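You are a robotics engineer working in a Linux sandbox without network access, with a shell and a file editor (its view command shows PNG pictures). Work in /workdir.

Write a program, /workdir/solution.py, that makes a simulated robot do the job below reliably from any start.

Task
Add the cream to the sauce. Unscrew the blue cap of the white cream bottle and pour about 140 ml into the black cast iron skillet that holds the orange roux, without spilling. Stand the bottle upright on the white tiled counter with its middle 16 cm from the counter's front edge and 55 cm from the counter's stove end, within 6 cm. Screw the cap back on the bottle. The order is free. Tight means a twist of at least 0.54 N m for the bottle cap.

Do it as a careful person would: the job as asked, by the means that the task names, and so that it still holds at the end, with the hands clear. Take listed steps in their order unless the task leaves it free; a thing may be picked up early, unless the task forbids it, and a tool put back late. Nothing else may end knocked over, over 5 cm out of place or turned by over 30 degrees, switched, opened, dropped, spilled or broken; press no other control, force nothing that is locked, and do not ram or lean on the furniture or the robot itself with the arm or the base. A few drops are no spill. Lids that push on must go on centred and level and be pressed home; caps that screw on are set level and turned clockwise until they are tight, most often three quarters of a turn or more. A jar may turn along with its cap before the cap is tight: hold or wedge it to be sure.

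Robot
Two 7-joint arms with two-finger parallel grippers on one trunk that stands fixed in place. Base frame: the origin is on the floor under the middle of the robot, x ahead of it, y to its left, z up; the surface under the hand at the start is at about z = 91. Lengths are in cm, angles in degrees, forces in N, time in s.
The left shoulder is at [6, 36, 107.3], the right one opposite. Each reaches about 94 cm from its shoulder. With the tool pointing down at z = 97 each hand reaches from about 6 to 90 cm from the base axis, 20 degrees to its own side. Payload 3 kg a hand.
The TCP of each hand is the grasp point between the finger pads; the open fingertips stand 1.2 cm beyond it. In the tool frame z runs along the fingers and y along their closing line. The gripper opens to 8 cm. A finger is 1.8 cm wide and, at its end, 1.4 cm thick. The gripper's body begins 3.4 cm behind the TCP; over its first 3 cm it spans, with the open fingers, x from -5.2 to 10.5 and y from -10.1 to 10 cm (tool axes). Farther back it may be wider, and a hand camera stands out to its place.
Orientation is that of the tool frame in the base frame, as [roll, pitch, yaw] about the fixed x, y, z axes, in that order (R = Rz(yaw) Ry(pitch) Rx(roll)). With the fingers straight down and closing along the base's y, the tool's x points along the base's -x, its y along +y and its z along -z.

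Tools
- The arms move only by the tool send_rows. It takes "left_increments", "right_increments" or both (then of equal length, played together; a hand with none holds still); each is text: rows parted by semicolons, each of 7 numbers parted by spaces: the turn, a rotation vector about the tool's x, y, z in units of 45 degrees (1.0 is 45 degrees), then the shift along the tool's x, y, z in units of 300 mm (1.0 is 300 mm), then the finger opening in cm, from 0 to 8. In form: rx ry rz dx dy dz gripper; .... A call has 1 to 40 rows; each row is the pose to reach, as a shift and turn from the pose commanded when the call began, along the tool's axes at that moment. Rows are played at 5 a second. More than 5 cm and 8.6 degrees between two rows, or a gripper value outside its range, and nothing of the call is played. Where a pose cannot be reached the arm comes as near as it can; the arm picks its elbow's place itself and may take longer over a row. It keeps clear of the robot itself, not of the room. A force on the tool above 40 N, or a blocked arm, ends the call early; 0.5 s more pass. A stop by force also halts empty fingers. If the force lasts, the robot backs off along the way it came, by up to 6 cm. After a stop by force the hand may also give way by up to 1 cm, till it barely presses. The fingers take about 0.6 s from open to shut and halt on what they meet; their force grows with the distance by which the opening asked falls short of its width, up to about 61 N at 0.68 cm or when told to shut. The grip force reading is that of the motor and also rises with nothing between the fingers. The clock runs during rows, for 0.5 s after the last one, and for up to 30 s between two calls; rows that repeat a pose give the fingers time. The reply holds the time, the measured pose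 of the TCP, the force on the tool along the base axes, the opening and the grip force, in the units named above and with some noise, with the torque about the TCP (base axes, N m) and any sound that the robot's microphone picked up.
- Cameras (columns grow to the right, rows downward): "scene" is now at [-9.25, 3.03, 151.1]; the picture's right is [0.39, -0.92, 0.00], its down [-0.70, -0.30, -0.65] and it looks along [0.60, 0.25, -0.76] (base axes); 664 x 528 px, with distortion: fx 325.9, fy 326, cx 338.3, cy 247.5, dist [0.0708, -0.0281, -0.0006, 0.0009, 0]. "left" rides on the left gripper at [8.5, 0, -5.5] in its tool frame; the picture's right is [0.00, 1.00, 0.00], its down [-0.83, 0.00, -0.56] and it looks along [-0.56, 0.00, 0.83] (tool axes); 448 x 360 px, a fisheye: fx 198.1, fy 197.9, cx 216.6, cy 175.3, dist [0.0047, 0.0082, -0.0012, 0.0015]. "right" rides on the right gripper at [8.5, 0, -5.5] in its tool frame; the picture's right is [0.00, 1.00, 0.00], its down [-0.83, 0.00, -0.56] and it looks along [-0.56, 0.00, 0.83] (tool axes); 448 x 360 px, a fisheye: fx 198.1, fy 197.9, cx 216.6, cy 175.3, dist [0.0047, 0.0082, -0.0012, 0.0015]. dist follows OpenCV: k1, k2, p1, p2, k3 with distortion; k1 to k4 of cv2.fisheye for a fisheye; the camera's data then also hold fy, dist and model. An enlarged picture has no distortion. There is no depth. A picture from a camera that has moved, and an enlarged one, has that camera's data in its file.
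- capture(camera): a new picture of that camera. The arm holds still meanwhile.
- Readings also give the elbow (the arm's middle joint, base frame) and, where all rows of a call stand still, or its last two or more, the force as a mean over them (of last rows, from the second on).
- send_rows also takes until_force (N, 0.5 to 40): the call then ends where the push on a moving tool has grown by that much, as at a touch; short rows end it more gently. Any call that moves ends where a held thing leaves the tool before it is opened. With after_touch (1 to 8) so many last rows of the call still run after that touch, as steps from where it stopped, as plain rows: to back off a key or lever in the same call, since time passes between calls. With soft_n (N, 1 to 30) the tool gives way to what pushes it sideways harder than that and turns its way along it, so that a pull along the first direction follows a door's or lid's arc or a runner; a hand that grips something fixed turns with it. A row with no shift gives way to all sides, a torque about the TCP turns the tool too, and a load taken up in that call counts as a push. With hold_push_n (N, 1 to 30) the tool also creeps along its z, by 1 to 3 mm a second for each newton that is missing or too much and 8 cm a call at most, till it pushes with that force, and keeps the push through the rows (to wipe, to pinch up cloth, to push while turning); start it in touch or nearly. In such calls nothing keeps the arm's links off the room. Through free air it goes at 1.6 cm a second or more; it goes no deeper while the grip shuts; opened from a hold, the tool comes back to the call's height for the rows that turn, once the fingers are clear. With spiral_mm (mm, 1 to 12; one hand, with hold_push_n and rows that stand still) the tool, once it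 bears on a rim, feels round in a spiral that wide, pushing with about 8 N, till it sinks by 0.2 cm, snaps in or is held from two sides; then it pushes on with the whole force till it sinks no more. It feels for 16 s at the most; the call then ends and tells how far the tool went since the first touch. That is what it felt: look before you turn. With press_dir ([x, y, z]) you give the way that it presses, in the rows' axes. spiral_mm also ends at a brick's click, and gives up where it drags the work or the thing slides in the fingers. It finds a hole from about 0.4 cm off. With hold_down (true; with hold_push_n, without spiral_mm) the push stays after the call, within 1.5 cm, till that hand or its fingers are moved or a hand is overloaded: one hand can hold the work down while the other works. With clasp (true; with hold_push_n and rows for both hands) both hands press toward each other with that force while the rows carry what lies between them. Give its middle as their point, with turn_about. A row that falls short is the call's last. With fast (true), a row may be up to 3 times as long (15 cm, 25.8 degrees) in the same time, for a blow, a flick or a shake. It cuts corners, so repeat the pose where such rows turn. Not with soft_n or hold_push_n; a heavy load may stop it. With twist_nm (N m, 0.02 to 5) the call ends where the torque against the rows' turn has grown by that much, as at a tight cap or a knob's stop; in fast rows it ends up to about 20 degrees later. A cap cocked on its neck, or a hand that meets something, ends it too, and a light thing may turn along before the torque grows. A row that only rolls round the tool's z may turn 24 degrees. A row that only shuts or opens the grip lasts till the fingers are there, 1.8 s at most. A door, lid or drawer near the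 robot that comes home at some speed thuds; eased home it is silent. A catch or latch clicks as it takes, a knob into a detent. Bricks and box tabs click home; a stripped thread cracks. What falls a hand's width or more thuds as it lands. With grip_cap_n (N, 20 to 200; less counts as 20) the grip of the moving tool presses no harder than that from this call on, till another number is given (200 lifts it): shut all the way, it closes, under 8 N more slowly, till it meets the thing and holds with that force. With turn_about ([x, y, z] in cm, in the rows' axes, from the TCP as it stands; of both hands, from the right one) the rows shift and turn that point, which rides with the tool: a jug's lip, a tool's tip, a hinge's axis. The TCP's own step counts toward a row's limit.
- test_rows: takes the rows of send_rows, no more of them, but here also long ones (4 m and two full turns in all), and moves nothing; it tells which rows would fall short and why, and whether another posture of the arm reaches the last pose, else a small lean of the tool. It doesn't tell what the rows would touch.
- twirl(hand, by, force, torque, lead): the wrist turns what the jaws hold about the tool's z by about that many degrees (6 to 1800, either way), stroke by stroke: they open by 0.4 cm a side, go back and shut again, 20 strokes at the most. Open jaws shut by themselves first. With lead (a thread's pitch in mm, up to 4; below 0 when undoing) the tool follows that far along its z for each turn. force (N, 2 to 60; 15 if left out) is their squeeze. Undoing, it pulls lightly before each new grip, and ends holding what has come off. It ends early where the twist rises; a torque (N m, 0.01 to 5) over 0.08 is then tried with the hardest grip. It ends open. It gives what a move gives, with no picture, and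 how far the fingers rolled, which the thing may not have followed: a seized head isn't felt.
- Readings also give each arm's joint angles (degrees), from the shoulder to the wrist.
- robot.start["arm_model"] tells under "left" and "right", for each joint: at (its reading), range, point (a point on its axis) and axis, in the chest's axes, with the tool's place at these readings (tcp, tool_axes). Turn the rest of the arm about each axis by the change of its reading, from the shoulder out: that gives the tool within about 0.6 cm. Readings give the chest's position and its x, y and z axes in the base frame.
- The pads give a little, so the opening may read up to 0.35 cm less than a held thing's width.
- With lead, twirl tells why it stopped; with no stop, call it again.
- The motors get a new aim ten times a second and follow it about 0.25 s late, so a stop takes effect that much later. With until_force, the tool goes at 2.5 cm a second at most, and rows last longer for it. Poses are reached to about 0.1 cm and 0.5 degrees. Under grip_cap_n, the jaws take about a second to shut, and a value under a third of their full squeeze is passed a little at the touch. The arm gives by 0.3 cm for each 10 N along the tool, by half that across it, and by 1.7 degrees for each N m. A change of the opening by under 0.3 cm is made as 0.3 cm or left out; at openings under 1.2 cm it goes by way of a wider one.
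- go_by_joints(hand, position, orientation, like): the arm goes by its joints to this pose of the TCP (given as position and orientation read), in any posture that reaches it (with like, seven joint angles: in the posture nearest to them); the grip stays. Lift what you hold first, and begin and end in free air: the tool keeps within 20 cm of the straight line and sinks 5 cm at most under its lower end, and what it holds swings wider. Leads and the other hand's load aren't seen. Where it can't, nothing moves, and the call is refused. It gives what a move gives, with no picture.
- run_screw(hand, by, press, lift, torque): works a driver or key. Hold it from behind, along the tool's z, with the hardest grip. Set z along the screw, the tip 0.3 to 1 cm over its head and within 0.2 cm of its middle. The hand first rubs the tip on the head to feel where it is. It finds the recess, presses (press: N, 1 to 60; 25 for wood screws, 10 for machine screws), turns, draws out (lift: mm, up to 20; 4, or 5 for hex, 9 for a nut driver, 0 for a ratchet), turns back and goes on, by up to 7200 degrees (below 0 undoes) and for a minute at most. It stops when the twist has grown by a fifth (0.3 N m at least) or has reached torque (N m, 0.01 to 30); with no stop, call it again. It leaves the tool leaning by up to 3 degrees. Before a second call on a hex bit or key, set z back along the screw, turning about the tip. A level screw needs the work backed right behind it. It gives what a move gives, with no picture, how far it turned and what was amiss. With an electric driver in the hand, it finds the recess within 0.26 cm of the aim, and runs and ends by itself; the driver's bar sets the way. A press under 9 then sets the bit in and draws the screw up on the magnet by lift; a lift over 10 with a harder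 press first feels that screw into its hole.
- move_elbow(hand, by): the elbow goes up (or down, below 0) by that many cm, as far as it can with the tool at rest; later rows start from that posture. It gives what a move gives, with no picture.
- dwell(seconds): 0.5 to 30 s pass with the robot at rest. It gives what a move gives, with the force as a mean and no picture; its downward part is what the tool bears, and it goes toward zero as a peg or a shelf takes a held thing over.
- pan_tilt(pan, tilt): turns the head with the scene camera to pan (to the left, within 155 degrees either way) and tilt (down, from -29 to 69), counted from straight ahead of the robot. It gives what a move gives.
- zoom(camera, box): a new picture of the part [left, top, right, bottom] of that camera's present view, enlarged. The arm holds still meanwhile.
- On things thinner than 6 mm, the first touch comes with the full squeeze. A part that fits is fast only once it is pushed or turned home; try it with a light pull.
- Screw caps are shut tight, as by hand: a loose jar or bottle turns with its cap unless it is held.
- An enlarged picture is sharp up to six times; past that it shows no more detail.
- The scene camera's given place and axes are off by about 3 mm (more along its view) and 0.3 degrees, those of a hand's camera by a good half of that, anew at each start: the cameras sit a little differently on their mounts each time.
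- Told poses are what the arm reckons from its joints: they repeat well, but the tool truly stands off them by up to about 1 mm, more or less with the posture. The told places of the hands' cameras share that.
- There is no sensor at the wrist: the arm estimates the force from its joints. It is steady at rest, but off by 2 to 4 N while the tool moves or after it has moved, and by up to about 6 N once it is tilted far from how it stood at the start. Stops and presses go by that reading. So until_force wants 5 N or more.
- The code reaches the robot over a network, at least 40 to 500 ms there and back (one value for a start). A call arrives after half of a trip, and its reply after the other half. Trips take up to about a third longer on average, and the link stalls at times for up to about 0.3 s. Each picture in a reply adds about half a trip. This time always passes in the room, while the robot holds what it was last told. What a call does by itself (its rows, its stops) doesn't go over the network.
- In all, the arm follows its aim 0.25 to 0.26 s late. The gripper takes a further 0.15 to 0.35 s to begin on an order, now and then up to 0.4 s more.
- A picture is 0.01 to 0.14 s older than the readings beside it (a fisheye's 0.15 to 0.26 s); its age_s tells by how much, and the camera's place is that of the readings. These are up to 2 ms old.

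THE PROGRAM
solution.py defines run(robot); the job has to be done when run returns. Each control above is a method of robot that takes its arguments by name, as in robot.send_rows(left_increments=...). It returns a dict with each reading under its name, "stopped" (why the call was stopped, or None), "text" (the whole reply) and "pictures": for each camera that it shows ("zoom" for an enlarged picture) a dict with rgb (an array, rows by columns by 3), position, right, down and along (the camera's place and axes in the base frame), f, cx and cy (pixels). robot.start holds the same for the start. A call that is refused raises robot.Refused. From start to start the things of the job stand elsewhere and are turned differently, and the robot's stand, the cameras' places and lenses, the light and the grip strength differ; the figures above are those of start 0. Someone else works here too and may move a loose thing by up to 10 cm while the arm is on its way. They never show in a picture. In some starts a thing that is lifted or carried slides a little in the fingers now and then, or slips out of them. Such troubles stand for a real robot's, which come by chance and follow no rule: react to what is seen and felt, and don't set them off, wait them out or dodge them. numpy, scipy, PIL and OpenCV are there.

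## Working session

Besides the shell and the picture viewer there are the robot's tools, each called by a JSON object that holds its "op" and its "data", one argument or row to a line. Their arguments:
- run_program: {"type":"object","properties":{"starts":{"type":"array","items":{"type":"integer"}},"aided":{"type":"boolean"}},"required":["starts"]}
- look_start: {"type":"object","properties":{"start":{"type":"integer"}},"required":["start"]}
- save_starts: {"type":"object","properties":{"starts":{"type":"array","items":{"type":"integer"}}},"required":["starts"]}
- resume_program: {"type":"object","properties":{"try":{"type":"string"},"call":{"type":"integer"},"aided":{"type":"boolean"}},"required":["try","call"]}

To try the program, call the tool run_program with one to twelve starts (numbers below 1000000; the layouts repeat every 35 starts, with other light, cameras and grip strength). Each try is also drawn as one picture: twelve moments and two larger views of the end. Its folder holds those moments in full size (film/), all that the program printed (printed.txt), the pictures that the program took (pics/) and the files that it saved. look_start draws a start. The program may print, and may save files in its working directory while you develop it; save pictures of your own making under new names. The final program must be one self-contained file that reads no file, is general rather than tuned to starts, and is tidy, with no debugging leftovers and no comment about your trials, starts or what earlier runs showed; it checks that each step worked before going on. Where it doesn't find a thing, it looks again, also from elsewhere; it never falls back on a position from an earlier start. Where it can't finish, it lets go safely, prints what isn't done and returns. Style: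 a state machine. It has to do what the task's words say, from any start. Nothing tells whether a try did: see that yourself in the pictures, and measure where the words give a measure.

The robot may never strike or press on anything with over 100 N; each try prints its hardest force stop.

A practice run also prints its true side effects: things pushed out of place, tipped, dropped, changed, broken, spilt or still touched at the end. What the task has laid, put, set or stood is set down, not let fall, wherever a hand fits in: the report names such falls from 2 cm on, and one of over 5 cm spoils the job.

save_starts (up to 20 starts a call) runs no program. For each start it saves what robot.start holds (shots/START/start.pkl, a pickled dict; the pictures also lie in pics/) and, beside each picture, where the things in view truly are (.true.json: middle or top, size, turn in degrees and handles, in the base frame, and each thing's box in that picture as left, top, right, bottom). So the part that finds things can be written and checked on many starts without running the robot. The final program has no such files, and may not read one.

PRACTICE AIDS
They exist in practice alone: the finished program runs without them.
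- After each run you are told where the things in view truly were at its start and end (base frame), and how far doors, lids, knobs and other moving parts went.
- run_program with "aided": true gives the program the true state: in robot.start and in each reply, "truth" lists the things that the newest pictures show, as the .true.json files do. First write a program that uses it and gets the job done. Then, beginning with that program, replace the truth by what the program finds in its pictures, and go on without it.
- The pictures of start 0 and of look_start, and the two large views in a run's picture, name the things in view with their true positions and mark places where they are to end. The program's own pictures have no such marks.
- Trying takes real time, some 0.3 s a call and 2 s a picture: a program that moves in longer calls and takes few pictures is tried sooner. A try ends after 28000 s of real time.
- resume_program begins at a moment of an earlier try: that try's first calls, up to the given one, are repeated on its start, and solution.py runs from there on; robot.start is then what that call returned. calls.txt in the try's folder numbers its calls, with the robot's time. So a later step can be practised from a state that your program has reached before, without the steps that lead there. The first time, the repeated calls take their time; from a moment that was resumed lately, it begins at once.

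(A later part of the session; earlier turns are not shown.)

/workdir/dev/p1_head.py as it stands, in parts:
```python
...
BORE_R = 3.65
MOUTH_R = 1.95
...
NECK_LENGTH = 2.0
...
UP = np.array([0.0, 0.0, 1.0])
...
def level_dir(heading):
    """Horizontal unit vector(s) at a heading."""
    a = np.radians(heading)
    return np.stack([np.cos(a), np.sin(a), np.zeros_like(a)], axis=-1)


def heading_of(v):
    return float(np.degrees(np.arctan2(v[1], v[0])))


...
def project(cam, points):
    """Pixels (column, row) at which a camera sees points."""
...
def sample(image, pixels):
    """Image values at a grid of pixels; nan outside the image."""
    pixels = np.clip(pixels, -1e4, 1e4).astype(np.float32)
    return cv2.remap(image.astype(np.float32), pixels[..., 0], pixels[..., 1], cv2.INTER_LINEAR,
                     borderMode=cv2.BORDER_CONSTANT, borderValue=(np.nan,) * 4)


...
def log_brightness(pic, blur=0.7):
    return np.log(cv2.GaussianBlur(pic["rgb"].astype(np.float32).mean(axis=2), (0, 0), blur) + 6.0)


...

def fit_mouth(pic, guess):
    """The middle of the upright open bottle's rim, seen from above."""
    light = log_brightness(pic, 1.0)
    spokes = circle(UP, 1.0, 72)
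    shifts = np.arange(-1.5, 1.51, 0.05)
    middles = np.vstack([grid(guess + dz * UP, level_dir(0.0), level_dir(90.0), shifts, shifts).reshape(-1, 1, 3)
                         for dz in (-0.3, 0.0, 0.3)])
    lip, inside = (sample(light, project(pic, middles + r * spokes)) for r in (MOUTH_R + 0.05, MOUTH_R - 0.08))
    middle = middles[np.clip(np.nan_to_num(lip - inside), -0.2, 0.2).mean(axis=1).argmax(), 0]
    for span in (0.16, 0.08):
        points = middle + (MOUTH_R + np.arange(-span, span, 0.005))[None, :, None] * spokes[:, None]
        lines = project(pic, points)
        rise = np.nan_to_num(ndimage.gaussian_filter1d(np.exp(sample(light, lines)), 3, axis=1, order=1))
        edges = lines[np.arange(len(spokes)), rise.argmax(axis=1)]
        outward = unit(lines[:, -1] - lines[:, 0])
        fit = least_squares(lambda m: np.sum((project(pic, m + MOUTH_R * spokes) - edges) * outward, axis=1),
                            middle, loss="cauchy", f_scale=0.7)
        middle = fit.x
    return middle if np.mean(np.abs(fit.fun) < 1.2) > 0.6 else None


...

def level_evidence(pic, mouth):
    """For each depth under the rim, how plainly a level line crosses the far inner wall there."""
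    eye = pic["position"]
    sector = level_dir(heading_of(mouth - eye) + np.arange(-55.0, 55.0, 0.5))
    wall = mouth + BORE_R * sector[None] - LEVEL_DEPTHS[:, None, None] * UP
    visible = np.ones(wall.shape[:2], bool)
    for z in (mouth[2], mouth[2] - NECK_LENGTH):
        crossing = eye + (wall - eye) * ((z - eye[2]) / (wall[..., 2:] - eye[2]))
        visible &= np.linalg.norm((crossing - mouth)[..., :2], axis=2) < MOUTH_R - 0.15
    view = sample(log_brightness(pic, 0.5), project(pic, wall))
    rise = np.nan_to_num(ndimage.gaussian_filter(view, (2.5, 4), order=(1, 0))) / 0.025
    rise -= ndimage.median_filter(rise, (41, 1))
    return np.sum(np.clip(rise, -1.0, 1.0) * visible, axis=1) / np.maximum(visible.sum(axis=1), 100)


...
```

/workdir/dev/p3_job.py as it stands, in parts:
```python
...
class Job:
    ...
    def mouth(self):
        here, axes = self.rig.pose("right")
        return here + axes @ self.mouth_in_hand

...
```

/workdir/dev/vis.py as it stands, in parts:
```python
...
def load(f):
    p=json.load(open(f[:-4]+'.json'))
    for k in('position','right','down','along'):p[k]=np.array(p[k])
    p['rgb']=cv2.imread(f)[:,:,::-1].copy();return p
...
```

```bash
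cd /workdir; for s in 6 3 2 4 7 26; do echo "== $s"; grep -E "STATE|level_ev|fit_mouth|!!" runs/014_start$s/log.txt | sed -e "s/'mouth_in_hand[^)]*),//; s/'cap': [^)]*),//; s/'cap_in_hand[^)]*),//; s/the force on the tool changed.*/force/; s/level_evidence/lev/; s/fit_mouth/m/; s/  */ /g" | awk '/STATE/{printf "\n"} {printf "%s", substr($0,1,150)}' | cut -c1-420 | awk '/STATE gauge/{g++; if(g>2) next} !/STATE gauge/{g=0} {print}' | grep -vE "STATE (survey|find_b|approach)"; done
```

```text
== 6

STATE grip_cap 03:09:50 t 6.8 { 'brim': 0.65}
STATE carry 03:10:10 t 13.1 { 'brim': 0.65} !! ['stopped in row 6 (left hand): the held thing left the tool; the commanded pose is now the measured one']
STATE grip_cap 03:10:21 t 18.3 { 'brim': 0.65}
STATE carry 03:10:39 t 24.2 { 'brim': 0.65}
STATE set_down 03:11:15 t 31.1 { 'brim': 0.65} !! ["stopped in row 9 (left hand): force
STATE hold_body 03:11:42 t 43.7 { 'brim': 0.65}
STATE uncap 03:12:11 t 56.5 { 'brim': 0.65} !! ['fingers rolled: -400.0', 'strokes: 3', 'stopped: it has come off its thread and is still held']
STATE gauge 03:14:20 t 99.2 { 'brim': 0.65} m -> [ 37.52 -5.08 109.13] lev -> (9.2, 0.96, 0.04)
STATE pour 03:14:42 t 101.6 { 'full': 362.6, 'left_over': 362.6, 'brim': 0.65}
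STATE set_down 03:20:49 t 127.6 { 'full': 362.6, 'left_over': 362.6, 'tilt': 87.4, 'brim': 0.65} !! ["stopped in row 8 (right hand): force
STATE gauge 03:21:22 t 135.2 { 'full': 362.6, 'left_over': 362.6, 'tilt': 87.4, 'brim': 0.65} m -> [ 37.49 -5.05 109.15] lev -> (5.93, 0.19, 0.14) m -> [ 37.5 -5.06 109.12] lev -> (7.63, 0.19, 0.13) m -> [ 37.45 -5.06 109.13] lev -> (12.03, 0.45, 0.14) m -> None
STATE gauge 03:22:06 t 142.3 { 'full': 362.6, 'left_over': 362.6, 'tilt': 87.4, 'brim': 0.65} m -> [ 37.5 -5.02 109.13] lev -> (11.98, 0.22, 0.16) m -> [ 37.48 -5.06 109.14] lev -> (12.63, 0.06, 0.05) m -> [ 37.37 -5.09 109.14] lev -> (11.8, 0.68, 0.07)
STATE pour 03:22:44 t 147.9 { 'full': 362.6, 'left_over': 253.77, 'tilt': 87.4, 'brim': 0.65}
STATE set_down 03:26:32 t 173.9 { 'full': 362.6, 'left_over': 253.77, 'tilt': 88.97, 'brim': 0.92} !! ["stopped in row 9 (right hand): force
STATE gauge 03:27:04 t 181.5 { 'full': 362.6, 'left_over': 253.77, 'tilt': 88.97, 'brim': 0.92} m -> [ 37.52 -4.98 109.16] lev -> (13.23, 0.19, 0.17) m -> [ 37.53 -4.99 109.13] lev -> (11.53, 0.13, 0.1) m -> [ 37.51 -4.99 109.14] lev -> (13.18, 0.21, 0.19) m -> [ 37.56 -4.96 109.11] lev -> (11.58, 0.13, 0.1)
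STATE gauge 03:28:00 t 188.7 { 'full': 362.6, 'left_over': 253.77, 'tilt': 88.97, 'brim': 0.92} m -> [ 37.51 -4.96 109.15] lev -> (13.2, 0.14, 0.11) m -> [ 37.53 -4.96 109.13] lev -> (13.95, 0.04, 0.04) m -> [ 37.49 -4.95 109.18] lev -> (13.18, 0.3, 0.15) m -> [ 37.54 -4.96 109.1 ] lev -> (14.93, 0.03, 0.03)
== 3

STATE grip_cap 03:08:16 t 3.7 { 'brim': 0.65}
STATE retreat 03:08:24 t 3.7 { 'brim': 0.65} !! ['stops so far: 1']
STATE grip_cap 03:08:56 t 18.3 { 'brim': 0.65} !! ['stops so far: 1'] !! ['stops so far: 1'] !! ['stops so far: 1']
STATE carry 03:09:17 t 25.1 { 'brim': 0.65} !! ['stops so far: 1'] !! ['stops so far: 1', 'stopped in row 8 (left hand): the held thing left the tool; the commanded pose is now the measured one'] !! ['stops so far: 1'] !! ['stops so far: 1']
STATE grip_cap 03:10:03 t 33.2 { 'brim': 0.65} !! ['stops so far: 1'] !! ['stops so far: 1'] !! ['stops so far: 1']
STATE carry 03:10:53 t 40.8 { 'brim': 0.65} !! ['stops so far: 1'] !! ['stops so far: 1']
STATE set_down 03:11:39 t 46.9 { 'brim': 0.65} !! ['stops so far: 1'] !! ['stops so far: 1', "stopped in row 8 (left hand): force !! ['stops so far: 1'] !! ['stops so far: 1'] !! ['stops so far: 1']
STATE hold_body 03:12:08 t 59.9 { 'brim': 0.65} !! ['stops so far: 1'] !! ['stops so far: 1'] !! ['stops so far: 1'] !! ['stops so far: 1'] !! ['stops so far: 1']
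STATE uncap 03:12:43 t 73.2 { 'brim': 0.65} !! ['stops so far: 1'] !! ['stops so far: 1'] !! ['stops so far: 1', 'fingers rolled: -390.0', 'strokes: 3', 'stopped: it has come off its thread and is still held'] !! ['stops so far: 1']
STATE gauge 03:14:57 t 117.6 { 'brim': 0.65} !! ['stops so far: 1'] m -> [ 31.92 -11.13 109.42] lev -> (9.5, 0.95, 0.06)
STATE pour 03:15:15 t 120.3 { 'full': 350.05, 'left_over': 350.05, 'brim': 0.65} !! ['stops so far: 1'] !! ['stops so far: 1'] !! ['stops so far: 1'] !! ['stops so far: 1'] !! ['stops so far: 1'] !! ['stops so far: 1'] !! ['stops so far: 1']
STATE set_down 03:21:12 t 148.1 { 'full': 350.05, 'left_over': 350.05, 'tilt': 88.04, 'brim': 0.65} !! ['stops so far: 1'] !! ['stops so far: 1', "stopped in row 8 (right hand): force !! ['stops so far: 1']
STATE gauge 03:21:38 t 156.3 { 'full': 350.05, 'left_over': 350.05, 'tilt': 88.04, 'brim': 0.65} !! ['stops so far: 1'] m -> [ 31.92 -11.26 109.41] lev -> (12.7, 0.49, 0.21) !! ['stops so far: 1'] m -> [ 31.98 -11.25 109.41] lev -> (12.83, 0.23, 0.17)
STATE recap 03:21:59 t 160.1 { 'full': 350.05, 'left_over': 215.13, 'tilt': 88.04, 'brim': 0.65} !! ['stops so far: 1'] !! ['stops so far: 1', "stopped in row 11 (left hand): force !! ['stops so far: 1', 'fingers rolled: 264.0', 'strokes: 5', 'stopped: the twist at the wrist rose to the torque asked for']
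STATE withdraw 03:23:50 t 204.0 { 'full': 350.05, 'left_over': 215.13, 'tilt': 88.04, 'brim': 0.65} !! ['stops so far: 1'] !! ['stops so far: 1'] !! ['stops so far: 1'] !! ['stops so far: 1']
STATE verify 03:24:17 t 214.5 { 'full': 350.05, 'left_over': 215.13, 'tilt': 88.04, 'brim': 0.65}
== 2

STATE grip_cap 03:09:42 t 7.2 { 'brim': 0.65}
STATE carry 03:10:06 t 15.0 { 'brim': 0.65}
STATE set_down 03:10:37 t 22.3 { 'brim': 0.65} !! ["stopped in row 8 (right hand): force
STATE hold_body 03:10:56 t 30.8 { 'brim': 0.65}
STATE uncap 03:11:30 t 44.6 { 'brim': 0.65} !! ['fingers rolled: -380.0', 'strokes: 3', 'stopped: it has come off its thread and is still held']
STATE gauge 03:13:33 t 91.5 { 'brim': 0.65} m -> [ 37.38 -16.36 109.16] lev -> (9.7, 0.55, 0.07) m -> [ 37.4 -16.38 109.15] lev -> (9.83, 0.51, 0.07)
STATE pour 03:13:57 t 96.0 { 'full': 340.71, 'left_over': 340.71, 'brim': 0.65}
STATE set_down 03:20:14 t 126.1 { 'full': 340.71, 'left_over': 340.71, 'tilt': 88.52, 'brim': 0.65} !! ["stopped in row 7 (right hand): force
STATE gauge 03:20:39 t 134.7 { 'full': 340.71, 'left_over': 340.71, 'tilt': 88.52, 'brim': 0.65} m -> [ 37.21 -16.44 109.15] lev -> (11.58, 0.13, 0.1) m -> [ 37.25 -16.41 109.16] lev -> (11.45, 0.12, 0.12) m -> [ 37.2 -16.43 109.19] lev -> (11.53, 0.25, 0.23) m -> [ 37.24 -16.43 109.18] lev -> (13.4, 0.23, 0.2)
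STATE gauge 03:21:24 t 143.9 { 'full': 340.71, 'left_over': 340.71, 'tilt': 88.52, 'brim': 0.65} m -> [ 37.23 -16.39 109.17] lev -> (12.93, 0.25, 0.16) m -> [ 37.23 -16.42 109.16] lev -> (11.8, 0.13, 0.07) m -> [ 37.2 -16.42 109.17] lev -> (12.9, 0.6, 0.24)
STATE recap 03:21:58 t 151.2 { 'full': 340.71, 'left_over': 207.72, 'tilt': 88.52, 'brim': 0.65} !! ["stopped in row 12 (left hand): force !! ['fingers rolled: 243.0', 'strokes: 4', 'stopped: the twist at the wrist rose to the torque asked for']
STATE withdraw 03:23:19 t 186.6 { 'full': 340.71, 'left_over': 207.72, 'tilt': 88.52, 'brim': 0.65}
STATE verify 03:23:50 t 198.9 { 'full': 340.71, 'left_over': 207.72, 'tilt': 88.52, 'brim': 0.65}
== 4

STATE grip_cap 03:08:12 t 6.9 { 'brim': 0.65}
STATE carry 03:08:32 t 13.5 { 'brim': 0.65} !! ['stopped in row 6 (right hand): the held thing left the tool; the commanded pose is now the measured one']
STATE grip_cap 03:08:45 t 19.0 { 'brim': 0.65}
STATE carry 03:09:06 t 25.4 { 'brim': 0.65}
STATE set_down 03:09:39 t 32.4 { 'brim': 0.65} !! ["stopped in row 9 (right hand): force
STATE hold_body 03:10:05 t 40.5 { 'brim': 0.65}
STATE uncap 03:10:32 t 53.2 { 'brim': 0.65} !! ['fingers rolled: -380.0', 'strokes: 3', 'stopped: it has come off its thread and is still held']
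STATE gauge 03:12:25 t 97.3 { 'brim': 0.65} m -> [ 37.59 -20.44 109.4 ] lev -> (7.78, 0.84, 0.07)
STATE pour 03:12:39 t 99.2 { 'full': 422.33, 'left_over': 422.33, 'brim': 0.65}
STATE set_down 03:19:22 t 126.2 { 'full': 422.33, 'left_over': 422.33, 'tilt': 84.41, 'brim': 0.65} !! ["stopped in row 5 (right hand): force !! ["stopped in row 3 (right hand): force !! ["stopped in row 4 (right hand): force
STATE gauge 03:20:02 t 136.7 { 'full': 422.33, 'left_over': 422.33, 'tilt': 84.41, 'brim': 0.65} m -> [ 37.61 -20.64 109.39] lev -> (9.2, 0.17, 0.13) m -> [ 37.6 -20.67 109.42] lev -> (8.98, 0.18, 0.18) m -> [ 37.57 -20.65 109.47] lev -> (10.55, 0.29, 0.25) m -> [ 37.62 -20.67 109.44] lev -> (10.85, 0.12, 0.05)
STATE gauge 03:20:44 t 144.5 { 'full': 422.33, 'left_over': 422.33, 'tilt': 84.41, 'brim': 0.65} m -> [ 37.59 -20.66 109.47] lev -> (10.63, 0.14, 0.13) m -> [ 37.59 -20.69 109.45] lev -> (9.05, 0.13, 0.11) m -> [ 37.55 -20.65 109.44] lev -> (10.95, 0.38, 0.17) m -> [ 37.61 -20.63 109.45] lev -> (9.2, 0.14, 0.09)
== 7

STATE grip_cap 03:08:22 t 7.5 { 'brim': 0.65}
STATE carry 03:08:47 t 15.6 { 'brim': 0.65}
STATE set_down 03:09:25 t 22.9 { 'brim': 0.65} !! ["stopped in row 10 (left hand): force
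STATE hold_body 03:09:56 t 37.2 { 'brim': 0.65}
STATE uncap 03:10:39 t 51.9 { 'brim': 0.65} !! ['fingers rolled: -390.0', 'strokes: 3', 'stopped: it has come off its thread and is still held']
STATE gauge 03:12:34 t 95.1 { 'brim': 0.65} m -> [ 38.5 -9.14 108.95] lev -> (10.23, 0.08, 0.06) m -> [ 38.51 -9.13 108.98] lev -> (10.95, 0.07, 0.05) m -> [ 38.49 -9.16 108.93] lev -> (10.23, 0.45, 0.07) m -> [ 38.53 -9.14 108.97] lev -> (10.9, 0.05, 0.04)
STATE gauge 03:13:16 t 104.8 { 'brim': 0.65} m -> [ 38.5 -9.16 108.96] lev -> (10.2, 0.07, 0.06) m -> [ 38.53 -9.15 108.96] lev -> (10.73, 0.09, 0.07) m -> [ 38.46 -9.17 108.95] lev -> (10.28, 0.56, 0.05) m -> [ 38.54 -9.15 108.97] lev -> (10.93, 0.06, 0.05)
STATE pour 03:14:42 t 122.4 { 'full': 319.78, 'left_over': 319.78, 'brim': 0.65}
STATE set_down 03:20:46 t 152.9 { 'full': 319.78, 'left_over': 319.78, 'tilt': 89.62, 'brim': 0.65} !! ["stopped in row 8 (right hand): force
STATE gauge 03:21:10 t 161.8 { 'full': 319.78, 'left_over': 319.78, 'tilt': 89.62, 'brim': 0.65} m -> [ 38.5 -9.11 108.95] lev -> (9.33, 0.14, 0.12) m -> [ 38.52 -9.08 108.96] lev -> (8.75, 0.12, 0.12) m -> [ 38.47 -9.09 108.99] lev -> (13.75, 0.48, 0.24) m -> [ 38.51 -9.06 108.98] lev -> (15.6, 0.03, 0.02)
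STATE gauge 03:21:51 t 171.4 { 'full': 319.78, 'left_over': 319.78, 'tilt': 89.62, 'brim': 0.65} m -> [ 38.46 -9.07 108.97] lev -> (14.5, 0.07, 0.04) m -> [ 38.49 -9.1 108.97] lev -> (14.93, 0.05, 0.03) m -> [ 38.46 -9.09 108.98] lev -> (13.8, 0.33, 0.1) m -> [ 38.51 -9.06 108.98] lev -> (14.93, 0.04, 0.03)
== 26

STATE grip_cap 03:08:20 t 7.1 { 'brim': 0.65}
STATE carry 03:08:43 t 14.3 { 'brim': 0.65}
STATE set_down 03:09:19 t 21.7 { 'brim': 0.65} !! ["stopped in row 9 (right hand): force
STATE hold_body 03:09:41 t 30.3 { 'brim': 0.65}
STATE uncap 03:10:19 t 43.9 { 'brim': 0.65} !! ['fingers rolled: -380.0', 'strokes: 3', 'stopped: it has come off its thread and is still held']
STATE gauge 03:12:29 t 90.0 { 'brim': 0.65} m -> [ 38.27 -24.91 109.09] lev -> (8.38, 0.71, 0.08)
STATE pour 03:12:46 t 92.0 { 'full': 397.22, 'left_over': 397.22, 'brim': 0.65}
STATE set_down 03:19:54 t 121.1 { 'full': 397.22, 'left_over': 397.22, 'tilt': 85.66, 'brim': 0.65} !! ["stopped in row 8 (right hand): force
STATE gauge 03:20:23 t 130.1 { 'full': 397.22, 'left_over': 397.22, 'tilt': 85.66, 'brim': 0.65} m -> [ 38.4 -24.78 109.08] lev -> (9.63, 0.22, 0.18) m -> [ 38.4 -24.8 109.13] lev -> (9.78, 0.19, 0.15) m -> [ 38.35 -24.79 109.08] lev -> (10.9, 0.27, 0.24)
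STATE pour 03:20:58 t 136.4 { 'full': 397.22, 'left_over': 341.67, 'tilt': 85.66, 'brim': 0.65}
STATE set_down 03:25:14 t 165.9 { 'full': 397.22, 'left_over': 341.67, 'tilt': 89.85, 'brim': 1.37} !! ["stopped in row 9 (right hand): force
STATE gauge 03:25:43 t 175.0 { 'full': 397.22, 'left_over': 341.67, 'tilt': 89.85, 'brim': 1.37} m -> [ 38.38 -24.76 109.12] lev -> (11.08, 0.26, 0.25) m -> [ 38.36 -24.77 109.14] lev -> (11.2, 0.25, 0.17) m -> [ 38.34 -24.79 109.15] lev -> (10.95, 0.54, 0.42)
STATE pour 03:26:25 t 181.3 { 'full': 397.22, 'left_over': 288.38, 'tilt': 89.85, 'brim': 1.37}
STATE set_down 03:30:53 t 211.2 { 'full': 397.22, 'left_over': 288.38, 'tilt': 91.42, 'brim': 1.63} !! ["stopped in row 8 (right hand): force
STATE gauge 03:31:28 t 220.1 { 'full': 397.22, 'left_over': 288.38, 'tilt': 91.42, 'brim': 1.63} m -> [ 38.27 -24.53 109.1 ] lev -> (14.4, 0.26, 0.23) m -> [ 38.26 -24.53 109.13] lev -> (10.98, 0.27, 0.14) m -> [ 38.23 -24.53 109.16] lev -> (10.85, 0.46, 0.21)
STATE pour 03:32:01 t 226.4 { 'full': 397.22, 'left_over': 291.44, 'tilt': 91.42, 'brim': 1.63}
STATE set_down 03:35:03 t 256.6 { 'full': 397.22, 'left_over': 291.44, 'tilt': 93.16, 'brim': 1.92} !! ["stopped in row 8 (right hand): force
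STATE gauge 03:35:41 t 265.4 { 'full': 397.22, 'left_over': 291.44, 'tilt': 93.16, 'brim': 1.92} m -> [ 38.32 -25.17 109.29] lev -> (10.68, 0.15, 0.1) m -> [ 38.38 -25.18 109.22] lev -> (10.75, 0.14, 0.1) m -> [ 38.3 -25.22 109.32] lev -> (10.68, 0.23, 0.18) m -> [ 38.45 -25.17 109.13] lev -> (10.75, 0.11, 0.05)
STATE pour 03:36:36 t 273.9 { 'full': 397.22, 'left_over': 298.85, 'tilt': 93.16, 'brim': 1.92}
STATE set_down 03:39:59 t 304.4 { 'full': 397.22, 'left_over': 298.85, 'tilt': 95.29, 'brim': 2.27} !! ["stopped in row 5 (right hand): force !! ["stopped in row 4 (right hand): force !! ["stopped in row 3 (right hand): force
STATE gauge 03:40:36 t 315.8 { 'full': 397.22, 'left_over': 298.85, 'tilt': 95.29, 'brim': 2.27} m -> None m -> None m -> None m -> None
```

```bash
cd /workdir; head -16 runs/014_start3/log.txt | cut -c1-330; for s in 6 3 4; do grep -B7 -A12 "left the tool" runs/014_start$s/log.txt | grep -vE "stops so far: 1'\]|skillet|#" | cut -c1-150; done; cd dev; cat > t11.py <<'E'
from p1_head import *
import pickle,glob,sys
ims=[]
for s in (6,3,2,4,7,26):
    Z=[pickle.load(open(f,'rb')) for f in sorted(glob.glob(f'../runs/014_start{s}/z_*.pkl'))]
    first=[z for z in Z if z['who'][0]=='gauge'][0]
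    k=[i for i,z in enumerate(Z) if z['who'][0]=='_c3'][0]
    after=[z for z in Z[k:] if z['who'][0]=='gauge']
    row=[first]+[after[min(i,len(after)-1)] for i in (0,1,2,6)]
    ims.append(np.hstack([cv2.resize((255*(z['pic']['rgb']/255.)**.6).astype(np.uint8)[70:380,70:380],(310,310)) for z in row]))
cv2.imwrite('../tmp/a.png',np.vstack(ims)[:,:,::-1])
E
python3 t11.py
```

```text
STATE survey 03:08:05 t 0.0 {'mouth_in_hand': array([11.64,  0.  ,  0.45]), 'brim': 0.65}
     find_counter -> (array([16.47, 44.79, 91.  ]), np.float64(1.0))
     find_skillet -> (array([28.75, 22.25, 96.  ]), np.float64(280.0))
STATE find_bottle 03:08:05 t 0.0 {'mouth_in_hand': array([11.64,  0.  ,  0.45]), 'brim': 0.65}
  #1 zoom t=None wall=5 {'camera': 'scene', 'box': [416, 66, 527, 155]}
       truth crema bottle [87.6, 2.1, 101.2] yaw -86.0 tilt 0
       truth cast iron skillet [29.5, 15.9, 93.5] yaw -83.0 tilt 0
STATE approach 03:08:11 t 0.0 {'cap': array([ 90.03,   2.  , 109.17]), 'mouth_in_hand': array([11.64,  0.  ,  0.45]), 'brim': 0.65}
  #2 send_rows t=3.7 wall=5 {}
       left [49.93, 25.91, 127.54] z [-0.14 -0.48 -0.87] F [-0.3, 2.6, -2.7] T [-0.3, -0.15, 0.25] w 7.99 0.0 q [ -2 -16   1 108  29  96  27] el [  5.  36. 140.]
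       right [51.32, -23.93, 124.43] z [-0.24  0.48 -0.84] F [0.4, 0.4, 0.2] T [0.16, 0.12, -0.13] w 7.99 0.0 q [  7 -10  -5 106  29  97  29] el [  9. -36. 140.]
       !! ['the left wrist leant on something, up to 19 N', 'stops so far: 1', 'stopped in row 8 (left hand): the arm was blocked; the commanded pose is now the measured one']
STATE grip_cap 03:08:16 t 3.7 {'cap': array([ 90.03,   2.  , 109.17]), 'mouth_in_hand': array([11.64,  0.  ,  0.45]), 'brim': 0.65}
  #3 zoom t=None wall=4 {'camera': 'left', 'box': [62, 212, 137, 272]}
       truth crema bottle [87.6, 2.1, 101.2] yaw -86.0 tilt 0
       truth cast iron skillet [29.5, 15.9, 93.5] yaw -83.0 tilt 0
       left [92.56, 6.87, 109.73] z [ 0.85 -0.52  0.  ] F [0.9, 1.0, 1.1] T [-0.26, -0.26, -0.01] w 7.99 0.1 q [ 17  56   4  49 138  18  37] el [ 35. 
       left [92.56, 6.92, 109.84] z [ 0.85 -0.52  0.  ] F [1.5, 0.9, 4.0] T [-0.33, -0.23, -0.02] w 4.66 45.1 q [ 17  56   5  49 138  18  37] el [ 35.
STATE carry 03:10:10 t 13.1 {'cap': array([ 92.68,   6.77, 109.86]), 'mouth_in_hand': array([11.64,  0.  ,  0.45]), 'brim': 0.65}
       left [91.55, 6.79, 113.29] z [ 0.85 -0.52  0.  ] F [1.2, 1.3, 1.7] T [-0.15, -0.16, -0.14] w 3.09 0.0 q [ 17  51   5  52 137  16  37] el [ 34. 
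       !! ['stopped in row 6 (left hand): the held thing left the tool; the commanded pose is now the measured one']
       left [91.54, 6.79, 113.29] z [ 0.85 -0.52  0.  ] F [1.3, 1.4, 1.7] T [-0.16, -0.15, -0.18] w 7.99 0.0 q [ 17  51   5  52 137  16  37] el [ 34. 
       left [84.74, 11.04, 113.22] z [ 0.85 -0.52  0.  ] F [1.4, 1.6, 1.2] T [-0.17, -0.34, -0.22] w 7.99 0.1 q [ 12  31   6  84 149  28  25] el [ 29.
STATE grip_cap 03:10:21 t 18.3 {'cap': array([ 91.64,   6.74, 108.67]), 'mouth_in_hand': array([11.64,  0.  ,  0.45]), 'brim': 0.65}
       truth crema bottle [92.0, 6.9, 101.2] yaw -86.0 tilt 0
       truth bottle cap [92.0, 6.9, 109.9] yaw -86.0 tilt 0
     fit_cap -> [ 92.01   6.53 109.92]
       left [86.91, 9.66, 109.93] z [ 0.85 -0.53 -0.  ] F [1.4, 1.5, 1.8] T [-0.15, -0.27, -0.07] w 7.99 0.0 q [ 12  38   6  78 147  29  25] el [ 31. 
STATE carry 03:09:17 t 25.1 {'cap': array([ 87.58,   2.29, 109.71]), 'mouth_in_hand': array([11.64,  0.  ,  0.45]), 'brim': 0.65}
       left [86.46, 2.33, 113.36] z [ 0.8 -0.6  0. ] F [0.1, 1.5, -5.2] T [-0.03, -0.18, -0.29] w 4.68 40.7 q [ 16  42  10  68 140  22  30] el [ 32.  
       left [67.52, 1.05, 113.44] z [ 0.75 -0.66  0.  ] F [1.3, 1.3, -1.3] T [-0.06, -0.11, 0.02] w 1.9 0.1 q [ 16  10  13 114 158  36  15] el [ 19.  
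       !! ['stops so far: 1', 'stopped in row 8 (left hand): the held thing left the tool; the commanded pose is now the measured one']
       left [67.51, 1.08, 113.46] z [ 0.76 -0.65  0.  ] F [1.5, 0.5, -1.2] T [0.0, -0.06, 0.04] w 7.99 0.1 q [ 16  10  13 114 158  36  15] el [ 19.  3
       left [61.56, 6.35, 113.45] z [ 0.76 -0.65  0.  ] F [-0.4, 0.6, 0.3] T [0.16, -0.14, -0.02] w 7.99 0.1 q [ 14  -2  12 131 156  41  19] el [ 12. 
STATE grip_cap 03:10:03 t 33.2 {'cap': array([ 67.6 ,   0.98, 108.67]), 'mouth_in_hand': array([11.64,  0.  ,  0.45]), 'brim': 0.65}
       truth crema bottle [74.4, 2.0, 103.0] yaw -84.0 tilt 5
       truth bottle cap [75.0, 2.4, 111.6] yaw -84.0 tilt 5
     fit_cap -> [ 75.77   2.44 111.04]
       right [92.33, -8.15, 110.0] z [0.85 0.52 0.  ] F [-3.9, 3.2, -0.8] T [-0.19, -0.23, -0.92] w 8.0 0.1 q [ 16  53   4  53 139  20  36] el [ 35. -
       right [92.32, -8.14, 109.99] z [0.85 0.52 0.  ] F [-3.7, 3.2, -0.6] T [-0.14, -0.18, -0.92] w 4.7 42.3 q [ 16  53   4  53 139  20  36] el [ 35.
STATE carry 03:08:32 t 13.5 {'cap': array([ 92.45,  -8.13, 110.02]), 'mouth_in_hand': array([11.64,  0.  ,  0.45]), 'brim': 0.65}
       right [91.35, -8.16, 113.47] z [0.85 0.52 0.  ] F [-2.7, 2.9, -1.2] T [-0.07, -0.23, -0.88] w 3.12 0.0 q [ 16  49   5  56 138  18  37] el [ 34.
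       !! ['stopped in row 6 (right hand): the held thing left the tool; the commanded pose is now the measured one']
       right [91.35, -8.15, 113.46] z [0.85 0.52 0.  ] F [-3.0, 2.7, -2.2] T [-0.04, -0.31, -0.88] w 8.0 0.0 q [ 16  49   5  56 138  18  37] el [ 34. 
       right [84.55, -12.33, 113.46] z [0.85 0.52 0.  ] F [-3.6, 2.8, -1.4] T [-0.07, -0.31, -0.87] w 8.0 0.1 q [ 11  30   6  86 147  29  26] el [ 28.
STATE grip_cap 03:08:45 t 19.0 {'cap': array([ 91.44,  -8.11, 108.67]), 'mouth_in_hand': array([11.64,  0.  ,  0.45]), 'brim': 0.65}
       truth crema bottle [92.2, -7.9, 101.2] yaw -86.0 tilt 0
       truth bottle cap [92.2, -7.9, 109.9] yaw -86.0 tilt 0
     fit_cap -> [ 91.99  -8.15 109.99]
       right [86.86, -11.25, 110.0] z [0.85 0.52 0.  ] F [-3.2, 1.6, -1.4] T [-0.11, -0.23, -0.77] w 8.0 0.1 q [ 12  37   5  80 148  30  25] el [ 31. 
```

View /workdir/tmp/a.png

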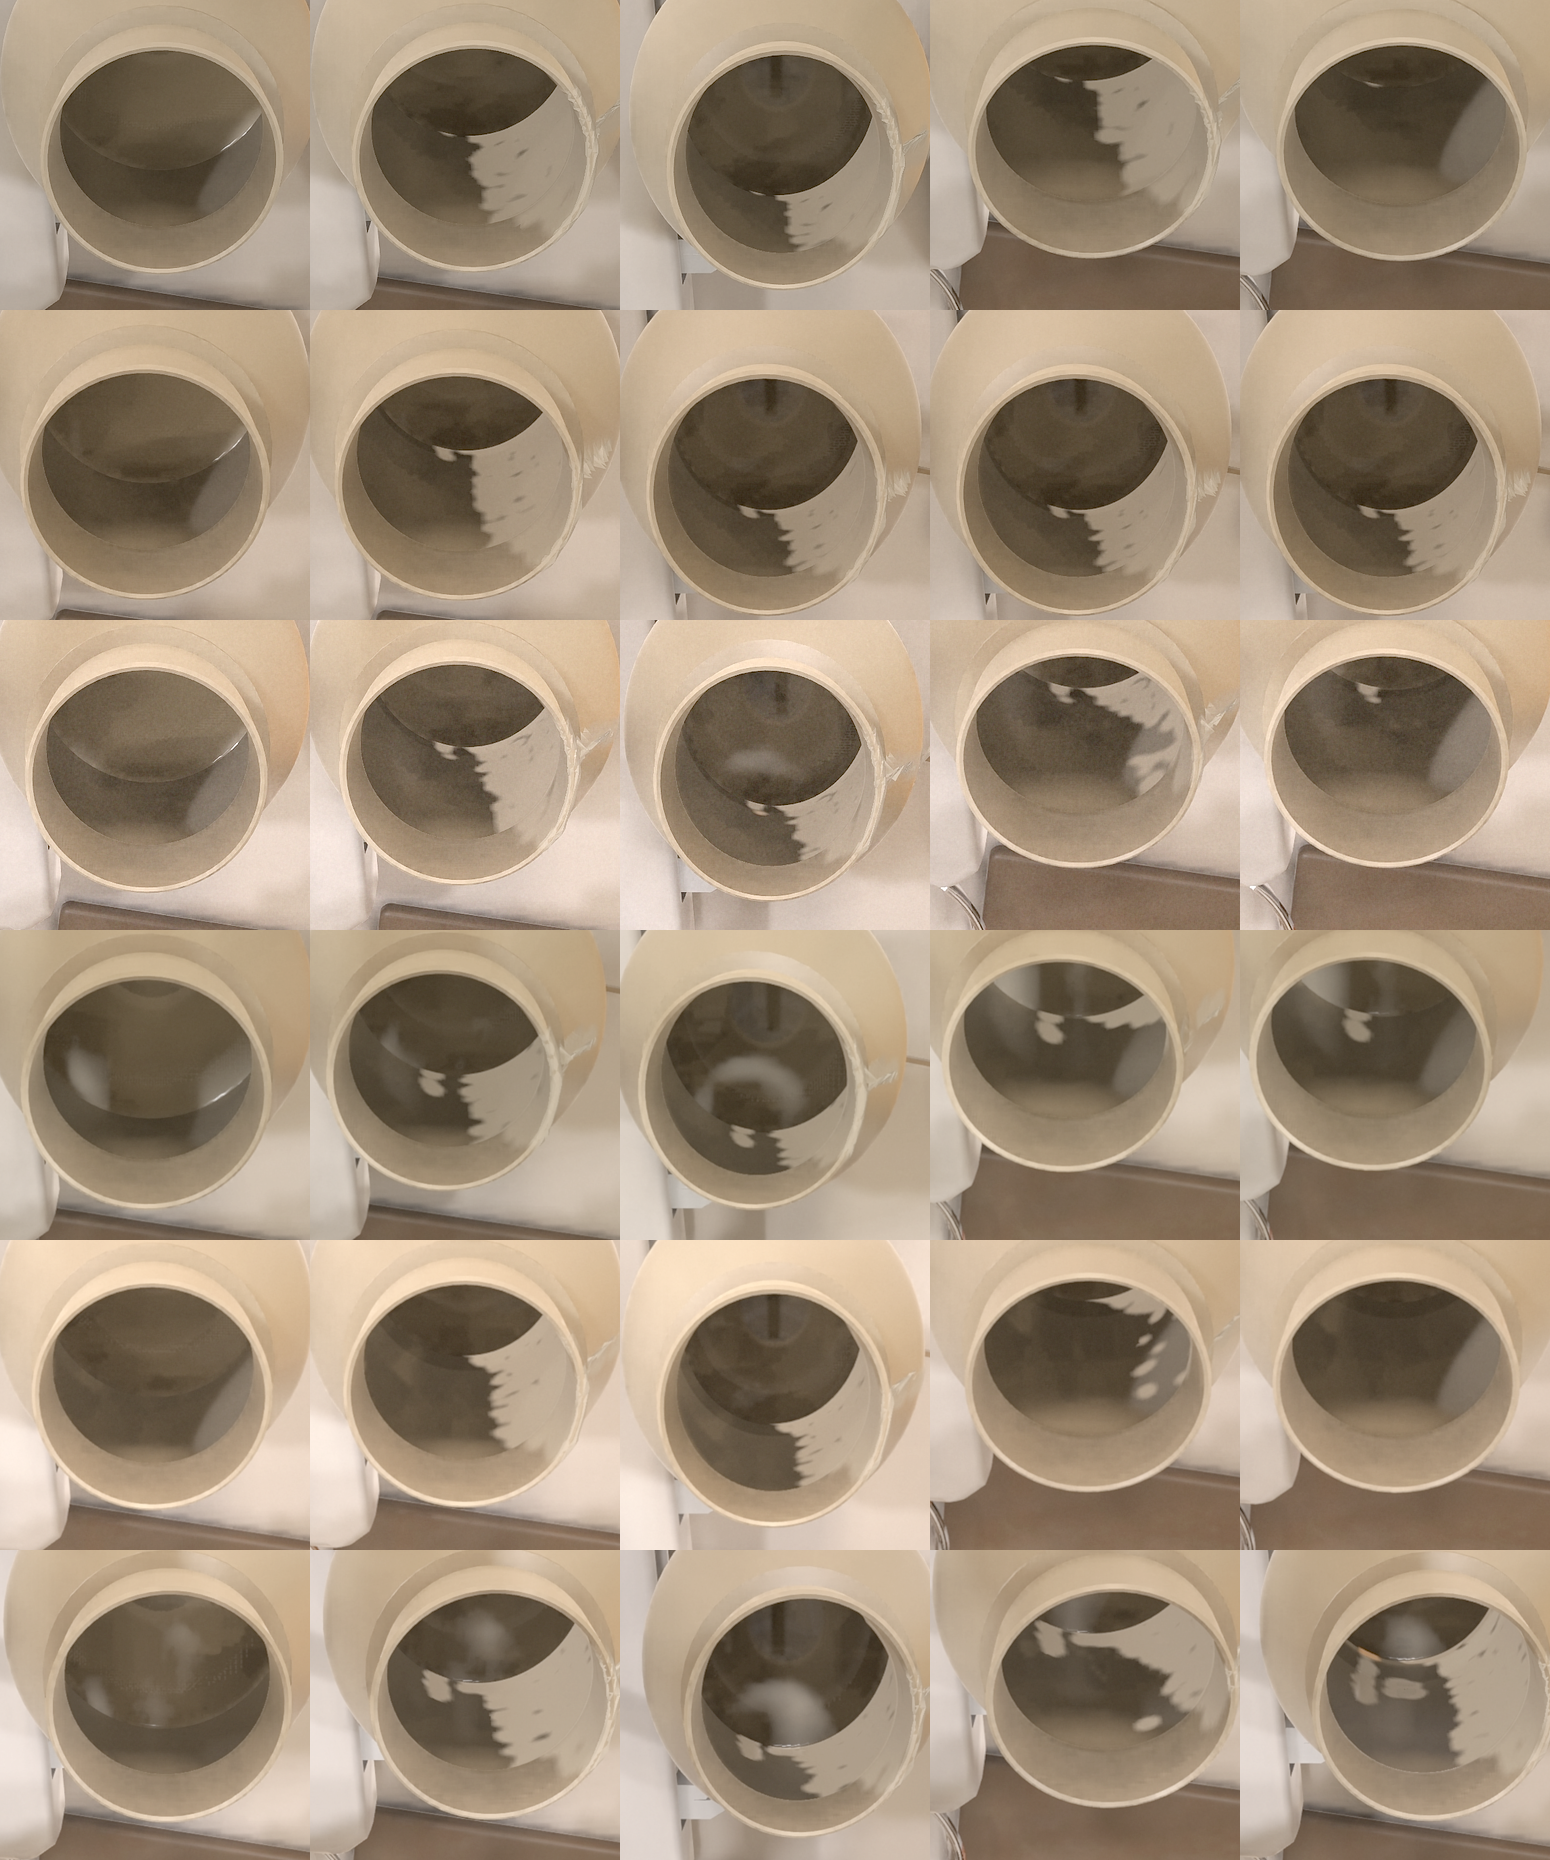

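```bash
cd /workdir/dev; cat > t11.py <<'E'
from p1_head import *
import pickle,glob,sys
def unwrap(pic,mouth):
    eye = pic["position"]
    sector = level_dir(heading_of(mouth - eye) + np.arange(-75.0, 75.0, 0.75))
    D=np.arange(5,17.5,.04)
    wall = mouth + BORE_R * sector[None] - D[:, None, None] * UP
    visible = np.ones(wall.shape[:2], bool)
    for z in (mouth[2], mouth[2] - NECK_LENGTH):
        crossing = eye + (wall - eye) * ((z - eye[2]) / (wall[..., 2:] - eye[2]))
        visible &= np.linalg.norm((crossing - mouth)[..., :2], axis=2) < MOUTH_R - 0.1
    view = sample(log_brightness(pic, 0.5), project(pic, wall))
    fall=-np.nan_to_num(ndimage.gaussian_filter(view, (2, 1), order=(1, 0))) / 0.04
    e=(np.clip(fall,0,9)*visible).sum(1)*.75
    return np.clip((np.nan_to_num(view)-3)*130,0,255)*visible,D[e.argmax()].round(2).item(),e.max().round().item()
ims=[]
for s in (6,3,2,4,7,26):
    Z=[pickle.load(open(f,'rb')) for f in sorted(glob.glob(f'../runs/014_start{s}/z_*.pkl'))]
    row=[];k=0;out=[]
    for z in Z:
        if z['who'][0]=='_c3':
            if k:out.append('|')
            k=0
        if z['who'][0]=='gauge':
            k+=1
            if k<4:
                m=fit_mouth(z['pic'],z['point'])
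                if m is None:continue
                u,d,e=unwrap(z['pic'],m);row.append(u);out.append((d,e))
    print(s,out)
    ims.append(np.hstack((row+[row[0]*0]*8)[:8]))
cv2.imwrite('../tmp/a.png',np.vstack(ims).astype(np.uint8))
E
python3 t11.py
```

```text
6 [(9.52, 53.0), '|', (12.36, 258.0), (12.48, 249.0), (12.28, 221.0), '|', (13.56, 165.0), (13.84, 155.0), (13.48, 167.0)]
3 [(9.84, 55.0), '|', (13.04, 271.0), (13.2, 265.0)]
2 [(10.2, 36.0), (10.04, 38.0), '|', (13.12, 262.0), (13.24, 264.0), (13.04, 178.0)]
4 [(8.04, 38.0), '|', (11.2, 170.0), (11.2, 185.0), (11.08, 156.0)]
7 [(6.2, 29.0), (10.4, 59.0), (6.12, 29.0), '|', (14.28, 156.0), (14.64, 152.0), (14.04, 93.0)]
26 [(8.72, 30.0), '|', (12.24, 284.0), (12.44, 270.0), (12.08, 230.0), '|', (14.88, 120.0), (15.4, 141.0), (14.36, 77.0), '|', (15.8, 89.0), (16.48, 92.0), (6.36, 34.0), '|', (13.08, 50.0), (13.28, 48.0), (12.84, 32.0), '|']
```

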